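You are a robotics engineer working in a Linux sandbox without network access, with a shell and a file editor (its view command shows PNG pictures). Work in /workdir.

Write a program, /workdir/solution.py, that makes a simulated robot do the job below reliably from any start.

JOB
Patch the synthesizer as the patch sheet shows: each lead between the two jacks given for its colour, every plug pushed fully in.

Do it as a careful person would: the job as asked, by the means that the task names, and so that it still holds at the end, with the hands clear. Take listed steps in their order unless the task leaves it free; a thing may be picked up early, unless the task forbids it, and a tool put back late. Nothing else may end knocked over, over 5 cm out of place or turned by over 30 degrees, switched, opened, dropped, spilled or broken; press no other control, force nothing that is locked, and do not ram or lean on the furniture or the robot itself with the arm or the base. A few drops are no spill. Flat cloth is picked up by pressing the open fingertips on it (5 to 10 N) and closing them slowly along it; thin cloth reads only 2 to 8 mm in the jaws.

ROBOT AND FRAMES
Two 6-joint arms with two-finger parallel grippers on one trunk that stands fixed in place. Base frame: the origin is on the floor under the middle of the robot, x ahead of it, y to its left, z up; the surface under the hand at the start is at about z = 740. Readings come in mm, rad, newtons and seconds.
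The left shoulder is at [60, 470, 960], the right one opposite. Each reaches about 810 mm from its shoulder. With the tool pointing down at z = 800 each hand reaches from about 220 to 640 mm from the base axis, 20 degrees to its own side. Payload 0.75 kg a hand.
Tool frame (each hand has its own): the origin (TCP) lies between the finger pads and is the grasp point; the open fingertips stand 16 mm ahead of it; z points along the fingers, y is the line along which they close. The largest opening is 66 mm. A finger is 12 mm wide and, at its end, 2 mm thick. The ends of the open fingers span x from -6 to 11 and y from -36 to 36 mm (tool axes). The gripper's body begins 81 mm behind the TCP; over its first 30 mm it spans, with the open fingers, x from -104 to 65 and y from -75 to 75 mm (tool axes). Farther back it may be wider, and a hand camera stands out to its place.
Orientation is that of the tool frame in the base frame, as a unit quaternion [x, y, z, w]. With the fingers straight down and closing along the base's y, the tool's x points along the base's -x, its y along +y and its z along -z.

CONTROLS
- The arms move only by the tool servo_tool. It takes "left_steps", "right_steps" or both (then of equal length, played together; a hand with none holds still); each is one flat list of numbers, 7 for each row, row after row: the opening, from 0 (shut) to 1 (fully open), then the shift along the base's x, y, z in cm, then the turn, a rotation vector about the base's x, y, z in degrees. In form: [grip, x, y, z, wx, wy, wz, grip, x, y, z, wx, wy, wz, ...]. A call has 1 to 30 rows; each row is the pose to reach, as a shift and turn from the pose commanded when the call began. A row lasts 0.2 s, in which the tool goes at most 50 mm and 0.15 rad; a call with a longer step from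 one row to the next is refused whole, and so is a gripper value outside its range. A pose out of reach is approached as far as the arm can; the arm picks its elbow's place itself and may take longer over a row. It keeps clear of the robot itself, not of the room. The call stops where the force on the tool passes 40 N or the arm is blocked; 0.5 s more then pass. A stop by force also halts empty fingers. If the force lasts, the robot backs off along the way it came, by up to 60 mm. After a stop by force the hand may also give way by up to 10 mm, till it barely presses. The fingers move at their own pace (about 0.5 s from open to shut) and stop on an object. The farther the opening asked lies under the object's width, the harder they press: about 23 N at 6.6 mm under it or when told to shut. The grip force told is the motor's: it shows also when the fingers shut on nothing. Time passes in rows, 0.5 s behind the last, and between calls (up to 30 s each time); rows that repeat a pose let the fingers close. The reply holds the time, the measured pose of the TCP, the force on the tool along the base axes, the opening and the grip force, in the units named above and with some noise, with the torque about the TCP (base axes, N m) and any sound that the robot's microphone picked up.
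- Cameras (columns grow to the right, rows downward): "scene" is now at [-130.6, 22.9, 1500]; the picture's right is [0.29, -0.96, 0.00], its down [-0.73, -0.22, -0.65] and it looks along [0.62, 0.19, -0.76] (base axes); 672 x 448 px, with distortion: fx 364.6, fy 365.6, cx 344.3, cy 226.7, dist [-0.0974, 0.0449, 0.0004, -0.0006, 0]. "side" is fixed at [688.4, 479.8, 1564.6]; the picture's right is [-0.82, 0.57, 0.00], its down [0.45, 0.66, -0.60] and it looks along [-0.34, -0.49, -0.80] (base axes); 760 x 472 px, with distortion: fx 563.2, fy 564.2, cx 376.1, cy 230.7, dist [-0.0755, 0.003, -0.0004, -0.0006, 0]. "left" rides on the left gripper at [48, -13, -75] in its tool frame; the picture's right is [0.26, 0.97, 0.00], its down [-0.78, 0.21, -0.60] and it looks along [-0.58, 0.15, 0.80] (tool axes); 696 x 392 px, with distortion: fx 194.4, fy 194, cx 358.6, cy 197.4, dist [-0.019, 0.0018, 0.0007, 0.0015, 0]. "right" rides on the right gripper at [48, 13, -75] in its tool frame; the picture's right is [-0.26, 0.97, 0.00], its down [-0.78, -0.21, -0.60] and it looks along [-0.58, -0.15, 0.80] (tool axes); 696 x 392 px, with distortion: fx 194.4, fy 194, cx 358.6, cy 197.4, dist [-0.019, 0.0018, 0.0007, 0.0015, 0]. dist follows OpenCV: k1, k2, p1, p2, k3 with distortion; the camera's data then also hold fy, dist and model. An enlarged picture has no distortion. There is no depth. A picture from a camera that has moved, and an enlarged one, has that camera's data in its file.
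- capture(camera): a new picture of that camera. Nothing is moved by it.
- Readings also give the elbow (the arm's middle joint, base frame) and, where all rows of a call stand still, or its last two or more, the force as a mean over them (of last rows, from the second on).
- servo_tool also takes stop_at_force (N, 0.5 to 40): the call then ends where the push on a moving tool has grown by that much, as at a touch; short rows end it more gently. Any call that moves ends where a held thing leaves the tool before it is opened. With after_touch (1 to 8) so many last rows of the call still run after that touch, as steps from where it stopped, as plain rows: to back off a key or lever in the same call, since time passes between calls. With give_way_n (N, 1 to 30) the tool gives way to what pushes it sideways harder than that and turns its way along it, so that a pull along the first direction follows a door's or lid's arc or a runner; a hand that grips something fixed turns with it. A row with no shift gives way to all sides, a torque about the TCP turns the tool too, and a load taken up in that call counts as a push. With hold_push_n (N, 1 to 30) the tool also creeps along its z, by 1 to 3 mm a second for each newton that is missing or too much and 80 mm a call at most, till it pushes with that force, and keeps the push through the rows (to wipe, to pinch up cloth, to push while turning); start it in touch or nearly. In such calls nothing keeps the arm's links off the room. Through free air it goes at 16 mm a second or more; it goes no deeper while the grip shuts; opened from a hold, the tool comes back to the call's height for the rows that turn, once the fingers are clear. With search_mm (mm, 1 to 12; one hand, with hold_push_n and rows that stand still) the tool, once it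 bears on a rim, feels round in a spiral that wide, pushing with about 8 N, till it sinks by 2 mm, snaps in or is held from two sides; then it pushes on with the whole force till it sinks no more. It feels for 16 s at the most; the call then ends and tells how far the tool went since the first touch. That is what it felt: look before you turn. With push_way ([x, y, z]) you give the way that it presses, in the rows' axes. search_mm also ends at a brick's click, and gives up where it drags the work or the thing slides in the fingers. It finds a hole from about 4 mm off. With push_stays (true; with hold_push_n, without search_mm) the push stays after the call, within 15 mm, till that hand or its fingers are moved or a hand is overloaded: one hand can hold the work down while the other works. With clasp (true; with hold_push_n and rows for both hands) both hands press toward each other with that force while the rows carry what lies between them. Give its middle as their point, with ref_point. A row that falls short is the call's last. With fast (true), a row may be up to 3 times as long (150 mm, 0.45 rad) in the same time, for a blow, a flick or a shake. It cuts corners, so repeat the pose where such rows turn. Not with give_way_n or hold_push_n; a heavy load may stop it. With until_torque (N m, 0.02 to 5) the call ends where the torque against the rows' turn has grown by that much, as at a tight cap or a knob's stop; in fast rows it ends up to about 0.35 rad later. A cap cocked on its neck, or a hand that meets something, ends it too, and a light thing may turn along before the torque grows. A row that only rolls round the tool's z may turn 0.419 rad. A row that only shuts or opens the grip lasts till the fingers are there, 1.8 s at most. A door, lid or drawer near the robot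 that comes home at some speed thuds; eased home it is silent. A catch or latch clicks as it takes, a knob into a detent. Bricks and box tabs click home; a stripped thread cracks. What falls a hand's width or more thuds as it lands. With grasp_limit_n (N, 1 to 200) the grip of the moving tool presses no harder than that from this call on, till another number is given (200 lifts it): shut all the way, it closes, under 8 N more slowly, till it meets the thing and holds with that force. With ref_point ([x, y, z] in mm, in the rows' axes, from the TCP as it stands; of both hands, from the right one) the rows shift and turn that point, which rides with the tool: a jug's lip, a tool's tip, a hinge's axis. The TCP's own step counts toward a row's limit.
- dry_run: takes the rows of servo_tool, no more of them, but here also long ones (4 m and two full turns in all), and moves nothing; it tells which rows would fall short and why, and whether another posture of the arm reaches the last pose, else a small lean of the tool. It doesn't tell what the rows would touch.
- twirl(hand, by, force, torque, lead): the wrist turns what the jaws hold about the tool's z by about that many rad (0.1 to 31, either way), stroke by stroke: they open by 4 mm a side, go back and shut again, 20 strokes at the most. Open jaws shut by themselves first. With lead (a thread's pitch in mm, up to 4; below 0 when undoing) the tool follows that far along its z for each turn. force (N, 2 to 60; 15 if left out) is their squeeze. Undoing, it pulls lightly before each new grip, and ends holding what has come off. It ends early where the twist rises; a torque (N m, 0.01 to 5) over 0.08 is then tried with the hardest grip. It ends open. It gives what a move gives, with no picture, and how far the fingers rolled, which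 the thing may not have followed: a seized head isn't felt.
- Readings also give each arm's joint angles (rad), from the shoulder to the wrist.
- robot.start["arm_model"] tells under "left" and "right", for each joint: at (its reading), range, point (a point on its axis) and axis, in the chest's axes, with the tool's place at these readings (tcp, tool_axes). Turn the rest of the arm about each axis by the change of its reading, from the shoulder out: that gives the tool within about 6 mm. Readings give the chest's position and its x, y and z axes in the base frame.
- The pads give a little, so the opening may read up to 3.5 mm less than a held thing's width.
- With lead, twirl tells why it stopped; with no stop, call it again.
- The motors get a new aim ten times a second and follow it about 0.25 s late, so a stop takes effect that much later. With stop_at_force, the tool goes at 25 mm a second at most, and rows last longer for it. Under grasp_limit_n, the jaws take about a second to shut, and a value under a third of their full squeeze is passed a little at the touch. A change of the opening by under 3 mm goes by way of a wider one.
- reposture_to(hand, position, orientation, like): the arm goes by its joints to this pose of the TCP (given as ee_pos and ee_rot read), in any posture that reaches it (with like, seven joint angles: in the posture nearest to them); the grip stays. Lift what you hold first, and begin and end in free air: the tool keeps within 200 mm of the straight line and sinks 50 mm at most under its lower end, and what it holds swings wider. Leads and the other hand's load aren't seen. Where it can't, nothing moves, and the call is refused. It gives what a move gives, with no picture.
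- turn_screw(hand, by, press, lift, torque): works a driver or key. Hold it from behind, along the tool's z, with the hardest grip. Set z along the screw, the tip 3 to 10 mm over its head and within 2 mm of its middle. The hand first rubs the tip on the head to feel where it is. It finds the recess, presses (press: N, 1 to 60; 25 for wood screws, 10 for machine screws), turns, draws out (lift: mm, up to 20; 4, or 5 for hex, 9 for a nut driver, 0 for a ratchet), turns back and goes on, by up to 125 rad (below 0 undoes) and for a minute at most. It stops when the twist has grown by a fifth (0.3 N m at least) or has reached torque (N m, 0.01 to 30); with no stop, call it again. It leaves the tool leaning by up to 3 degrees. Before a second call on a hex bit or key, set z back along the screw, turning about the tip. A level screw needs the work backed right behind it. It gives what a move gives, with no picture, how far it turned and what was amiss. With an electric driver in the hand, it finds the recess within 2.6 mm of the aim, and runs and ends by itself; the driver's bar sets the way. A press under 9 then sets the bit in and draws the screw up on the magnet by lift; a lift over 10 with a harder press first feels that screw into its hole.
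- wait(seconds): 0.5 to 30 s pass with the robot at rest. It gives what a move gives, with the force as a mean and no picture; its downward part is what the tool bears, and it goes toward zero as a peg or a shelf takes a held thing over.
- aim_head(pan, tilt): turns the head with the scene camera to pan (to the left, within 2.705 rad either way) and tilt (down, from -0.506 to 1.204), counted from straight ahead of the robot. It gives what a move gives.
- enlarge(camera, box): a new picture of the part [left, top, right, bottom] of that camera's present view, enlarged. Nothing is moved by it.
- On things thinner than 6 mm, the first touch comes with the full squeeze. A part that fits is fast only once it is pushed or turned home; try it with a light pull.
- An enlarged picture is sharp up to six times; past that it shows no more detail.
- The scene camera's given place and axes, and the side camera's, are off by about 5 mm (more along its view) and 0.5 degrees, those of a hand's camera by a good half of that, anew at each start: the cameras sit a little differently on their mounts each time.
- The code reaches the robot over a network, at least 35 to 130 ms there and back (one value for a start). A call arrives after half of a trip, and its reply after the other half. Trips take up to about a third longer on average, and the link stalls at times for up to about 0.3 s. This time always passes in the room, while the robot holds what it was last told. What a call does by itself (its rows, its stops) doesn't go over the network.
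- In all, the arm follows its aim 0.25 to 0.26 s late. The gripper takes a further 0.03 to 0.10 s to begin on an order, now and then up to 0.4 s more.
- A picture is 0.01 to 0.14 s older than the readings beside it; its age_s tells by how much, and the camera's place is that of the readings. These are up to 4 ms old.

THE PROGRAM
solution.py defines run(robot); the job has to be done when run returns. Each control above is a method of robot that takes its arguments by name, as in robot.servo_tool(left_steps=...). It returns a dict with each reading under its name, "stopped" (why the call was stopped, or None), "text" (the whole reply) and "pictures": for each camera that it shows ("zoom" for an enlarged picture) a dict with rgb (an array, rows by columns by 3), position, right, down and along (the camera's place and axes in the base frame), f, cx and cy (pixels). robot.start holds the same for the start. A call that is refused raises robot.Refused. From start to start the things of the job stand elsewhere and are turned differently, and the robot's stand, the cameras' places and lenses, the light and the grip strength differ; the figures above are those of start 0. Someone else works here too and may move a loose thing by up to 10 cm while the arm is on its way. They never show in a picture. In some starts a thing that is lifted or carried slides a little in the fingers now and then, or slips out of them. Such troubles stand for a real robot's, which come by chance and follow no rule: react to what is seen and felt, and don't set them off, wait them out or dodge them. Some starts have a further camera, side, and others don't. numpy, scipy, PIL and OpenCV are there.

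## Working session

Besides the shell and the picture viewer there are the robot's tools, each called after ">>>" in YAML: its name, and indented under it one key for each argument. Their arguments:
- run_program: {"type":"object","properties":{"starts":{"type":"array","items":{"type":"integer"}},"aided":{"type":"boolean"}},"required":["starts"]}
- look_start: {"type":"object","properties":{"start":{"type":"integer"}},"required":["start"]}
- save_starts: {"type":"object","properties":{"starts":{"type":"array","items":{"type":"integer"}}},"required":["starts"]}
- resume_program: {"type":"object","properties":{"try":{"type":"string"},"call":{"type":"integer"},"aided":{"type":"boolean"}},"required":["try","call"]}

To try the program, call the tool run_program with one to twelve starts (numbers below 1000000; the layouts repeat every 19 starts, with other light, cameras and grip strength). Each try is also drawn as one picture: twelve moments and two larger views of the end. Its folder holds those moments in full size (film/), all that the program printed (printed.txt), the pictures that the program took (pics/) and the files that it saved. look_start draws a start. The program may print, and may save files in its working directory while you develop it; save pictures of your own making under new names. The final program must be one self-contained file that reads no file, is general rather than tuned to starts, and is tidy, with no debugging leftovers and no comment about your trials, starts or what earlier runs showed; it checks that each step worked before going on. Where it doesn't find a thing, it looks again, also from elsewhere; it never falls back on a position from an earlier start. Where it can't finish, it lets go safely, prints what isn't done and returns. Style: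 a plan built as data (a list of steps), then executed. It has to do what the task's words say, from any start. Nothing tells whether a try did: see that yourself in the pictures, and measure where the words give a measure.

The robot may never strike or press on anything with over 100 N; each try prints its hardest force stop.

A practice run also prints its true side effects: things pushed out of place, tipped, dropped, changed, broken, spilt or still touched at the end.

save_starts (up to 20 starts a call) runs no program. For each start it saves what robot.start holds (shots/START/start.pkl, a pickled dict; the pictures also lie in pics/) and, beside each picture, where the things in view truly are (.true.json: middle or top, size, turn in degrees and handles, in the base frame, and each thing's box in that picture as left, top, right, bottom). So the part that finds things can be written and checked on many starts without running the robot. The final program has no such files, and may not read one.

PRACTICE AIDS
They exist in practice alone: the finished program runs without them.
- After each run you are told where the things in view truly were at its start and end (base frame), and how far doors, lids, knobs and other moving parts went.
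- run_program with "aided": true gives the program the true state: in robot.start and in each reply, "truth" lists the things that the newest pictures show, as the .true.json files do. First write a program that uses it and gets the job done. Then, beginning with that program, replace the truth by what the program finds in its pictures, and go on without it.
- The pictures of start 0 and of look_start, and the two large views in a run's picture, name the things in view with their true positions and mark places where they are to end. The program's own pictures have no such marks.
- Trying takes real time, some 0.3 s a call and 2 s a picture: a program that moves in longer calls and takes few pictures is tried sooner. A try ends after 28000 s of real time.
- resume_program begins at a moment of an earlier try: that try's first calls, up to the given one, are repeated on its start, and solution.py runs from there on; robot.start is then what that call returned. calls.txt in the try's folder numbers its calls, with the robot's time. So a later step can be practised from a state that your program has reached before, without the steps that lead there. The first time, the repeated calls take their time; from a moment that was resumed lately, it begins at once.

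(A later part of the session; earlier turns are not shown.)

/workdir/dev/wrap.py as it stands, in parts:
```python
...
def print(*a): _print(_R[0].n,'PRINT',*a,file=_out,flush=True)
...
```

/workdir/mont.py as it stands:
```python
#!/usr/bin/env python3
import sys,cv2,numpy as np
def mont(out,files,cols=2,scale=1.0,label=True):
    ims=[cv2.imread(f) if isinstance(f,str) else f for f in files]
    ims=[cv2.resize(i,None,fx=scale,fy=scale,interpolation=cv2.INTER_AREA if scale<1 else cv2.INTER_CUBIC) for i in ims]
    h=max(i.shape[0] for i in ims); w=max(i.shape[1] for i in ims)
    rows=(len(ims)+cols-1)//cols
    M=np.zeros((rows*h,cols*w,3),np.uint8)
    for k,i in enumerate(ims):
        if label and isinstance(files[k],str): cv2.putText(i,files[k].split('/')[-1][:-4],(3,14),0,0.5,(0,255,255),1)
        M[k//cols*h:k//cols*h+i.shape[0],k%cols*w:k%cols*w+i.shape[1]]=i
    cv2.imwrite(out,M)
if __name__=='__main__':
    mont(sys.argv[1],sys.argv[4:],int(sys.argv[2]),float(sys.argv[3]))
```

View /workdir/runs/052_start231/film.png

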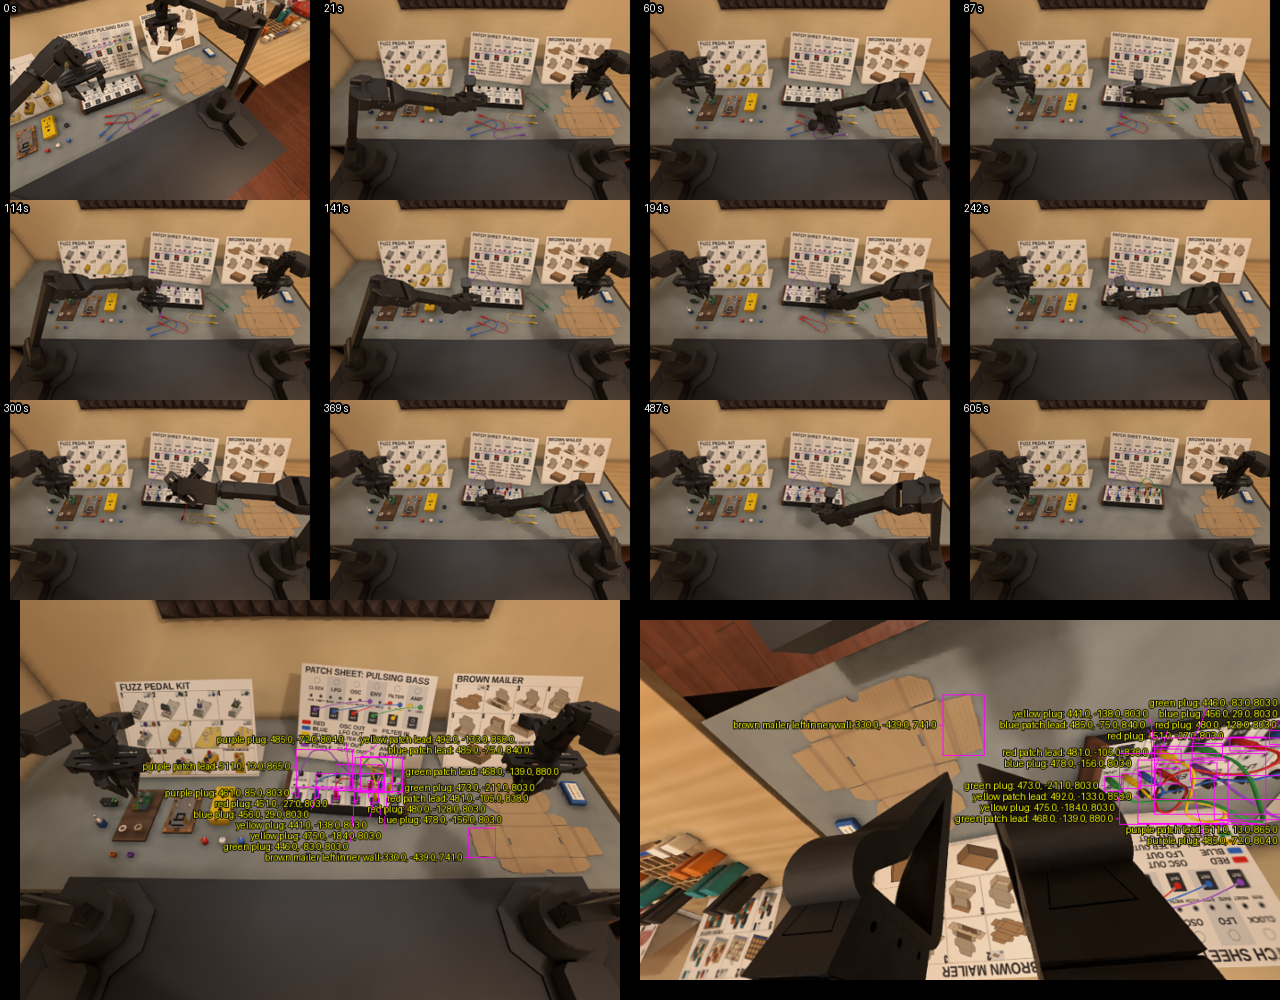

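```bash
cd /workdir && cat dev/t50.py; python3 dev/t50.py runs/052_start*; cat src/70_insert.py; ls runs/052_start231/pics | tail -5
```

```text
import sys,glob,json
sys.path.insert(0,'/workdir/dev')
import lib
from lib import *
lib.log=lambda *a:None
P=dict(purple=("CLOCK OUT","ENV GATE"),blue=("LFO OUT","FILTER CUTOFF"),red=("OSC OUT","FILTER IN"),green=("ENV OUT","AMP LEVEL"),yellow=("FILTER OUT","AMP IN"))
def load(f):
    d=json.load(open(f[:-3]+'json')); d['rgb']=cv2.imread(f)[...,::-1]; return View(d)
class H:
    def look(s,*a): return load(s.f)
def bench_of(R):
    fs=[f for f in sorted(glob.glob(R+'/pics/*_zoom.png'),key=lambda f:int(f.split('/')[-1].split('_')[0]))]
    b=Bench(None); b.head=H(); b.panel,_=spot_panel(load(fs[0])); b.head.f=fs[1]; b.view_panel()
    return b,fs
if __name__=='__main__':
  for R in sys.argv[1:]:
    b,fs=bench_of(R); b.panel,_=spot_panel(load(fs[-1])); b.head.f=fs[-1]; v=b.view_panel()
    b.seated={j:c for c in P for j in P[c]}; c=Colours(v.rgb)
    print(R[-12:],' '.join('%5.2f'%b.seat_height(v,c,j,b.seated[j]) for j in b.seated))
052_start224  0.29 -0.72  0.58  0.00  0.33 -0.56  0.43 -0.82  0.50 -0.96
052_start225  0.39 -0.71  0.21 -0.29  0.36 -0.50  0.22 -0.75  0.46 -0.66
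052_start226  0.09 -0.57  0.36 -0.54  0.41 -0.58  0.42 -0.55  0.38 -0.54
052_start227  0.32 -0.44  0.36 -0.20  0.39 -0.82  0.97 -0.66  0.57 -0.68
052_start228  0.10 -0.57  0.15 -0.58  0.55 -0.61  1.22 -0.60  0.18 -0.65
052_start229  0.04 -0.58  0.24 -0.68  0.37 -0.54  0.25 -0.10  0.33 -0.67
052_start230  0.23 -0.54  0.18 -0.46  0.39 -0.84  0.20 -0.16  0.06 -0.57
052_start231  0.40 -0.22  0.30 -0.56  0.42 -0.42  1.17 -0.46  0.36 -0.63
052_start232  0.40 -0.55  0.28 -0.56  0.39 -0.35  0.29 -0.52  0.61 -0.64
052_start233  0.29 -0.65  0.31 -0.56  0.62 -0.85  1.05 -0.78  0.44 -0.74
052_start234  0.14 -0.56  0.45 -0.66  0.34 -0.72  0.13 -0.07  0.16 -0.65
052_start239  0.38 -0.45  0.47 -0.47  0.38 -0.55  0.68 -0.51  0.25 -0.82
# ---------------------------------------------------------------- plugging in

# The strokes with which the tip feels for the hole: from and to, the way the hand faces, and how far aside.
STROKES = [(0.5, 4.5, 0.0), (-3.5, 1.5, 0.0), (-2.0, 4.0, 1.1), (-2.0, 4.0, -1.1)]

# How the jack is swept clear of cables after each failed push: degrees from the way the hand faces, and how far.
SWEEPS = [(180, 46), (0, 36), (180, 66), (135, 51), (-135, 51), (180, 66)]


class Insertion:
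    """Brings a held plug into a jack. Places are in the jack's axes: x the way the hand faces, z up."""

    def __init__(self, hand, bench, colour, jack, held, facing):
        self.hand, self.bench, self.colour, self.jack, self.held = hand, bench, colour, jack, held
        self.on_panel = jack_axes(jack, facing)
        self.frame = bench.panel @ self.on_panel

    def pose(self, tip):
        return self.frame @ upright(self.held, np.array(tip, float))

    def tip(self):
        return self.frame.inv()(self.hand.pose(self.held.tip))

    def check_grip(self, sight=None):
        self.held = check_held(self.hand, self.colour, self.held, sight)
        if not fit_for_plugging(self.held, 23):
            raise Setback(f"the {self.colour} plug turned in the fingers")

    def sight(self, rough, zoom=2.0):
        """Sees the plug and the panel in one picture, which ties the jack to the arm's readings."""
        hand = self.hand
        sight = Sight(hand, self.colour, self.held.at(np.clip(USUAL_TILT - tilt_of(self.held), 0, PIN)), zoom)
        self.check_grip(sight)
        guess = self.on_panel @ self.frame.inv() @ hand.pose
        tool = hand.over_panel(sight.view, self.bench.picture, guess, rough)
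        before = self.tip() #DEV
        if tool is None or np.linalg.norm(tool.t - guess.t) > 30:
            log(' lost', tool and tool.t - guess.t) #DEV
            return False
        self.frame = hand.pose @ tool.inv() @ self.on_panel
        log(' tip', before, '->', self.tip(), truth(self.colour)) #DEV
        return True

    def find_jack(self):
        for aside, zoom in ((0, 2.0), (0, 1.3), (12, 1.3), (-12, 1.3)):
            if aside:
                self.hand.move(self.pose(HOVER + [0, aside, 8]))
            if self.sight(rough=True, zoom=zoom):
                return
        raise Setback("the hand's camera does not find the panel")

    def line_up(self):
        """Brings the tip close over the jack; higher where the camera would else graze the panel."""
        for _ in range(3):
            over = (7 + 1.7 * max(22 - tilt_of(self.held), 0)) * UP
            self.hand.move(self.pose(over))
            if self.sight(rough=False) and np.linalg.norm(self.tip() - over) < 4:
                return
        raise Setback(f"the {self.colour} plug does not come to rest over its jack")

    def press(self, tip, force):
        self.hand.press(self.pose(tip), self.held.tip, -force * self.frame.R[:, 2])
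        log('  press', np.array(tip), force, '->', self.tip(), self.hand.force, self.hand.heard) #DEV
        if not self.hand.holds_plug():
            raise Setback(f"the {self.colour} plug slipped out of the fingers")

    def sinks(self):
        """Whether the pin goes on down where it is."""
        tip = self.tip()
        self.press([*tip[:2], -8], 2)
        return self.tip()[2] < max(min(tip[2] - 1.2, -3), -5)

    def stroke(self, start, end, aside):
        """Sets the tip on the panel and slides it forward. Returns whether it dropped into the jack."""
        place = np.array([start, aside])
        for height in (3.0, 2.0):
            self.hand.move(self.pose([*place, height]))
            log('  lower', self.tip(), self.hand.force) #DEV
        self.press([*(1.5 * place - 0.5 * self.tip()[:2]), -2], 0.5)
        level, stride = 0.0, 1.5
        for _ in range(9):
            tip = self.tip()
            if tip[2] < level - 1.1:
                if self.sinks():
                    return True
                level = self.tip()[2]
            if tip[0] > end or stride > 4:
                break
            level = min(max(level, tip[2]), 0.6)
            self.press([tip[0] + stride, 1.5 * aside - 0.5 * tip[1], min(tip[2], level) - 0.2], 2.5)
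            stride = 1.5 if self.tip()[0] > tip[0] + 0.5 else stride + 1
        return False

    def push(self):
        """Pushes harder and harder till the plug snaps. Returns whether it is home.

        One that snaps only under a hard push, and short of its depth, bears on a cable.
        """
        hand = self.hand
        middle = self.tip()[:2]
        for force in (7, 12, 16, 20, 24, 28):
            self.press([*middle, np.clip(self.tip()[2] - 2, -PIN - 1, -8)], force)
            if "snap" in hand.heard or self.tip()[2] > -4 or np.linalg.norm(self.tip()[:2] - middle) > 3:
                break
        home = "snap" in hand.heard and (force < 20 or self.tip()[2] < 0.3 - PIN)
        log('PINCHED') if "snap" in hand.heard and not home else None #DEV
        if home:
            self.press([*middle, self.tip()[2] - 1], 10)
        hand.press(hand.pose, self.held.tip, -UP)
        return home

    def sweep(self, angle, length):
        """Draws the pin across the jack, as far as the hand has room, to take cables from under the plug."""
        poses = map(self.pose, np.outer(np.arange(-14, length + 1, 5), heading(np.radians(angle))))
        poses = [pose for pose in poses if awkwardness(self.hand, self.bench, [pose], RELEASE_OPENING) < np.inf]
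        if poses:
            self.hand.move(poses[0].shifted(10 * UP), poses[0], poses[-1], poses[-1].shifted(9 * UP))
            log('  sweep', angle, len(poses), self.tip(), self.hand.force) #DEV

    def run(self):
        misses = 0
        self.find_jack()
        for sweep in SWEEPS:
            self.line_up()
            self.hand.heard = ""
            sunk = any(self.stroke(*stroke) for stroke in STROKES)
            if sunk and self.push():
                return
            self.hand.lift(10 - self.tip()[2])
            misses += not sunk
            if misses == 2:
                break
            self.sweep(*sweep)
        raise Setback(f"the {self.colour} plug does not go into its jack")
427_zoom.png
429_zoom.json
429_zoom.png
448_zoom.json
448_zoom.png
```

```bash
cd /workdir && cat src/80_job.py
```

```text
# ---------------------------------------------------------------- the job

Choice = namedtuple("Choice", "cost hand plug grasp jack")
Step = namedtuple("Step", "colour jacks ends")
TRIES = 20

# The ways to set a lead's free end down, one after the other: how far toward its own jack, where along
# the panel's y, and by how many degrees the hand rolls, so that the cable hangs to that side.
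LANDINGS = [(35, -185, 0), (130, -160, 40), (-130, -160, -40), (80, -185, 40)]

# How hard the free end may be to take up after each of these landings, and what is assumed where it doesn't show.
BEARABLE_COSTS, UNSEEN_COST = (7, 8, 9, 10, 14, 14, 14, 20, 30, 30, 30, 30), 12


class Patcher:
    def __init__(self, robot):
        self.robot = robot
        self.troubles = (Setback, robot.Refused, np.linalg.LinAlgError, cv2.error)
        self.hands = [Hand(robot, name) for name in ("left", "right")]
        self.bench = Bench(robot)
        self.tried, self.landings = [], cycle(LANDINGS)

    def let_go(self, hand):
        """Opens the fingers a little, draws them off whatever they are at and parks the hand."""
        for rise in (20, -5, 60):
            try:
                if hand.grip < RELEASE_OPENING:
                    hand.set_grip(RELEASE_OPENING)
                if hand.pose.t[2] < PANEL_Z + ARCH_HEIGHT:
                    hand.draw_back(rise)
                hand.park()
                return
            except self.troubles as trouble:
                print(f"Drawing back: {trouble}")
                log('SETBACK let_go', trouble) #DEV
                snapshot(self) #DEV

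    def attempt(self, action, subject):
        """Does one thing; whatever comes of it, the hands are clear afterwards."""
        try:
            action(subject)
        except self.troubles as trouble:
            print(f"Setback: {trouble}")
            log('SETBACK', trouble, truth(getattr(subject, 'colour', ''))) #DEV
            snapshot(self) #DEV
        for hand in self.hands:
            self.let_go(hand)

    def calibrate(self, hand):
        """Shows the panel to the hand's camera, to tie the hand's readings to the scene camera's."""
        bench, held = self.bench, held_plug()
        for module in ("LFO", "OSC", "CLOCK") if hand.name == "left" else ("FILTER", "ENV", "AMP"):
            jack = f"{module} OUT"
            stance = best_stance(hand, bench, held, None, jack)
            if stance:
                pose = bench.panel @ jack_axes(jack, stance.facing) @ upright(held, HOVER + [20, 0, 5])
                hand.travel(hand.raised(pose, PANEL_Z + 130), hand.raised(pose))
                tool = hand.over_panel(hand.look(held.at(0), 2), bench.picture, bench.panel.inv() @ hand.pose, True)
                if tool:
                    hand.chain.calibrate(hand.joints, bench.panel @ tool)
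                    hand.take(hand.reply)
                    log('drift', hand.name, hand.chain.shift, np.degrees(hand.chain.error[3:])) #DEV
                    return

    def review(self, plan):
        """Notes which of the plan's jacks hold their plug, where it is not home, and which leads are trapped."""
        bench = self.bench
        view = bench.view_panel() or bench.find_panel()
        colours, wanted = Colours(view.rgb), {jack: step.colour for step in plan for jack in step.jacks}
        heights = {jack: bench.seat_height(view, colours, jack, colour) for jack, colour in wanted.items()}
        before = set(bench.seated) #DEV
        bench.seated = {jack: wanted[jack] for jack in wanted if heights[jack] is not None}
        bench.proud = {jack: heights[jack] for jack in bench.seated if heights[jack] > 1.9}
        bench.trapped = [colour for colour in HUES
                         if colour not in bench.seated.values() and bench.runs_under(view, colours, colour)]
        log('GONE', before ^ set(bench.seated), bench.proud) if bench.proud or before != set(bench.seated) else None #DEV

    def far_eyes(self):
        yield self.bench.head
        if "side" in self.robot.start["pictures"]:
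            yield Eye(self.robot, "side").tied_to(self.bench.panel)

    def viewpoints(self):
        """The cameras to look for a plug with, one after the other."""
        yield from self.far_eyes()
        for hand, x in product(self.hands, (self.bench.panel.t[0], 260)):
            lookout = Pose(rotation([0, -0.5, 0]) @ hand.rest.R, [x, 0.35 * hand.rest.t[1], hand.rest.t[2]])
            hand.travel(hand.raised(lookout))
            yield Eye(self.robot, hand.name, hand.pose @ hand.mount)
            hand.park()

    def stances(self, hand, step, held=held_plug()):
        """How the hand would face each open jack of a step, if it can."""
        stances = {jack: best_stance(hand, self.bench, held, step.colour, jack)
                   for jack in step.jacks if jack not in self.bench.seated}
        log(' stances', hand.name, {j: (round(s.cost, 1), round(np.degrees(s.facing) - 90)) for j, s in stances.items() if s}) #DEV
        return {jack: stance for jack, stance in stances.items() if stance}

    def best_choice(self, step, plugs):
        """The best way to go on with these plugs, or None; without a jack if the plug must first be laid elsewhere.

        A lead's first plug goes to the harder jack, since its second one has to be taken as it lies.
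        """
        stances = {hand: self.stances(hand, step) for hand in self.hands}
        if not any(stances.values()):
            raise Setback(f"no hand can get at the jacks of the {step.colour} lead")
        hardship = {jack: np.mean([min(own[jack].cost, 8) if jack in own else 8 for own in stances.values()])
                    for jack in step.jacks}
        choices = []
        for hand, (plug, crowding) in product(self.hands, plugs):
            doubt = 30 * crowding + 20 * max(plug.misfit - 0.45, 0)
            doubt += 2 * self.tries_at(plug, self.hands) + 5 * self.tries_at(plug, [hand])
            grasp = best_grasp(hand, self.bench, plug, self.tilts(step))
            for jack, stance in self.stances(hand, step, grasp.held).items() if grasp else ():
                cost = stance.cost + 0.5 * (max(hardship.values()) - hardship[jack])
                choices.append(Choice(doubt + grasp.cost + cost, hand, plug, grasp, jack))
            if grasp := best_grasp(hand, self.bench, plug, MOVING_TILTS):
                choices.append(Choice(doubt + grasp.cost + 17, hand, plug, grasp, None))
            elif raking := plug.misfit < 0.5 and best_raking(hand, self.bench, plug):
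                choices.append(Choice(doubt + raking.cost + 40, hand, plug, raking, None))
        return min(choices, key=lambda choice: choice.cost, default=None)

    def tilts(self, step):
        """An anchored lead springs back when its plug is laid elsewhere, so that plug is rather swivelled."""
        return PLUGGING_TILTS if self.anchor(step) is None else SWIVELLING_TILTS

    def anchor(self, step):
        """Where one end of a step's lead is plugged in, or None."""
        return next((self.bench.panel(JACKS[jack]) for jack in step.jacks if jack in self.bench.seated), None)

    def tries_at(self, plug, hands):
        return sum(tried.hand in hands and np.linalg.norm(plug.middle - tried.plug.middle) < 20 for tried in self.tried)

    def choices(self, step):
        """The best choice for a plug that stands proud of its jack, then for the loose ones from each viewpoint."""
        bench = self.bench
        for jack in set(step.jacks) & set(bench.proud):
            log('UNPLUG', jack) #DEV
            del bench.seated[jack]
            yield self.best_choice(step, [Loose(Plug(bench.panel(JACKS[jack]) + bench.proud[jack] * UP, -UP), 0)])
            bench.seated[jack] = step.colour
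        doubtful = [tried.plug for tried in self.tried if tried.plug.misfit > 0.5]
        shunned = [plug for plug in doubtful if self.tries_at(plug, self.hands) > 1]
        for worst in (0.62, 0.8):
            for eye in self.viewpoints():
                if plugs := bench.loose_plugs(eye, step.colour, worst, shunned):
                    log(' eye', eye.camera, [round(float(p.crowding), 2) for p in plugs], 'truth', truth(step.colour)) #DEV
                    yield self.best_choice(step, plugs)

    def choose(self, step):
        choice = next(filter(None, self.choices(step)), None)
        if choice is None:
            self.tried.clear()
            raise Setback(f"no {step.colour} plug can be found and grasped")
        log(' choice', choice.hand.name, choice.plug.at(-11), describe(choice.plug), *(['RAKE'] if isinstance(choice.grasp, Raking) else ['tilt', round(tilt_of(choice.grasp.held)), choice.grasp.side]), round(choice.grasp.cost, 1), choice.jack) #DEV
        self.tried.append(choice)
        for hand in self.hands:
            hand.park()
        return choice

    def hoisting(self, hand):
        """The way up, to peel a lead off whatever holds it, and on to where it hangs before the synthesizer."""
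        x, y, z = self.bench.panel.inv()(hand.pose.t)
        place = self.bench.panel([x, min(y, -140), z])
        place[0] = max(place[0], self.bench.edge + 80)
        return [hand.raised(hand.pose, TABLE_Z + 220), hand.raised(Pose(hand.pose.R, place), TABLE_Z + 310)]

    def lay_down(self, hand, held, step):
        """Lays a held plug where it can be grasped better; a free lead is laid out behind it."""
        anchor = self.anchor(step)
        takers = [taker for taker in self.hands if self.stances(taker, step)] or self.hands
        for held in (held_plug(tilt_of(held)), held_plug()):
            if pose := best_laying(hand, self.bench, held, anchor, takers):
                break
        else:
            raise Setback(f"there is no place to lay the {step.colour} plug")
        log(' lay down', pose(held.middle), describe(held.moved(pose))) #DEV
        path = [hand.raised(hand.pose, PANEL_Z + 70)]
        if anchor is None:
            path = [*self.hoisting(hand), *[hand.raised(laying_start(pose, held))] * 3]
        hand.travel(*path, hand.raised(pose, TABLE_Z + 90), pace=20)
        hand.move(pose, pace=10)
        hand.ease_off()

    def set_straight(self, hand, held, step):
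        """Swivels the held plug of an anchored lead if it needs that. Returns it as it is held then."""
        anchor = self.anchor(step)
        if anchor is not None and abs(tilt_of(held)) < 80 and not fit_for_plugging(held, 14):
            if poses := best_swivelling(hand, self.bench, held, anchor):
                log(' SWIVEL', round(tilt_of(held))) #DEV
                return swivel(hand, step.colour, held, poses)
        return held

    def free_end_cost(self, insertion, step):
        """How hard it would be to take the lead's other plug to its jack, as it lies now."""
        bench = self.bench
        bench.seated[insertion.jack] = step.colour
        try:
            for eye in self.far_eyes():
                if plugs := bench.loose_plugs(eye, step.colour, 0.55, [insertion.held.moved(insertion.hand.pose)]):
                    choice = self.best_choice(step, plugs)
                    log(' LANDED', eye.camera, plugs[0].plug.at(-11), describe(plugs[0].plug), round(float(plugs[0].crowding), 2), choice and (choice.jack, round(choice.grasp.cost, 1), round(choice.cost, 1)), truth(step.colour)) #DEV
                    return np.inf if choice is None else choice.grasp.cost if choice.jack else choice.cost
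            log(' LANDED unseen', truth(step.colour)) #DEV
            return UNSEEN_COST
        finally:
            del bench.seated[insertion.jack]

    def carry(self, insertion, step):
        """Brings the plug over its jack. On the way, a lead's free end is set down in front of the synthesizer."""
        hand, x = insertion.hand, JACKS[insertion.jack][0]
        hover, near = insertion.pose(HOVER), hand.raised(insertion.pose(HOVER + [-35, 0, 15]))
        if self.anchor(step) is not None:
            hand.travel(hand.raised(hand.pose.toward(near, 0.3), near.t[2]), near, hover, pace=20)
            return
        toward, way_up = np.sign(np.mean([JACKS[jack][0] for jack in step.jacks]) - x), self.hoisting(hand)
        for (aside, y, roll), bearable in zip(self.landings, BEARABLE_COSTS):
            R = rotation(np.radians(toward * roll) * insertion.frame.R[:, 0]) @ hover.R
            over = hand.raised(Pose(R, self.bench.panel([x + toward * aside, y, 0])), TABLE_Z + 300)
            way_down = [hand.raised(over.shifted(-70 * UP)), near]
            hand.travel(*way_up, over, over, over, *way_down, hover, pace=20)
            if not hand.holds_plug() or self.free_end_cost(insertion, step) < bearable:
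                return
            insertion.check_grip()
            way_up = [*way_down[::-1], over]

    def plug_in(self, step):
        """Plugs one more end of a lead in, or moves it to where that can be done."""
        bench = self.bench
        _, hand, plug, grasp, jack = self.choose(step)
        if isinstance(grasp, Raking):
            rake(hand, step.colour, plug, grasp)
            return
        held = pick(hand, bench, step.colour, plug, grasp, [self.tilts(step)] * bool(jack) + [MOVING_TILTS])
        if step.colour in bench.trapped:
            draw_out(hand, bench, step.colour, plug)
        held = self.set_straight(hand, held, step) if jack else held
        stance = jack and fit_for_plugging(held) and best_stance(hand, bench, held, step.colour, jack)
        if stance:
            insertion = Insertion(hand, bench, step.colour, jack, held, stance.facing)
            try:
                self.carry(insertion, step)
                insertion.run()
                bench.seated[jack] = step.colour
                self.tried, self.landings = [], cycle(LANDINGS)
                return
            except self.troubles as trouble:
                print(f"At {jack}: {trouble}")
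                log('SETBACK insertion', trouble, truth(step.colour)) #DEV
                snapshot(self) #DEV
                held = insertion.held
                if insertion.tip()[2] < -3:
                    hand.lift(20)
        if hand.holds_plug():
            self.lay_down(hand, held, step)

    def done(self, step):
        return len(set(step.jacks) & set(self.bench.seated) - set(self.bench.proud)) >= step.ends

    def carry_out(self, plan):
        """Works on the first step that the panel doesn't show done, till no such step has a try left."""
        tries = dict.fromkeys(plan, TRIES)
        self.review(plan)
        while step := next((step for step in plan if tries[step] and not self.done(step)), None):
            log('STEP', step, clock()) #DEV
            tries[step] -= 1
            self.attempt(self.plug_in, step)
            self.review(plan)


def make_plan(patch):
    """The steps in order.

    The leads go from left to right, so that no plug bars the way to a later jack. But a short one, whose cable
    stands upright, goes before the neighbour that would sag over its jacks.
    """
    def rank(colour):
        left, right = sorted(JACKS[jack][0] for jack in patch[colour])
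        return left - 70 * (right - left < 70)

    return [Step(colour, patch[colour], ends) for colour in sorted(patch, key=rank) for ends in (1, 2)]


def run(robot):
    patcher = Patcher(robot)
    plan = []
    try:
        for hand in patcher.hands:
            hand.park()
        patcher.bench.find_panel()
        patcher.bench.find_edge()
        plan = make_plan(patcher.bench.read_patch())
        for hand in patcher.hands:
            patcher.attempt(patcher.calibrate, hand)
        patcher.carry_out(plan)
    except patcher.troubles as trouble:
        print(f"Giving up: {trouble}")
    patched = [step.colour for step in plan if step.ends == 2 and patcher.done(step)]
    missing = [colour for colour in HUES if colour not in patched]
    print("Not patched: " + ", ".join(missing) if missing else "Every lead is patched.")
```

```bash
cd /workdir && R=runs/052_start227/pics; ls $R | grep -c png; python3 mont.py v/m227.png 2 0.5 $R/154_zoom.png $R/177_zoom.png $R/217_zoom.png $R/296_zoom.png $R/418_zoom.png $R/454_zoom.png; python3 -c "
from PIL import Image; print(Image.open('v/m227.png').size)"
```

```text
133
(672, 672)
```

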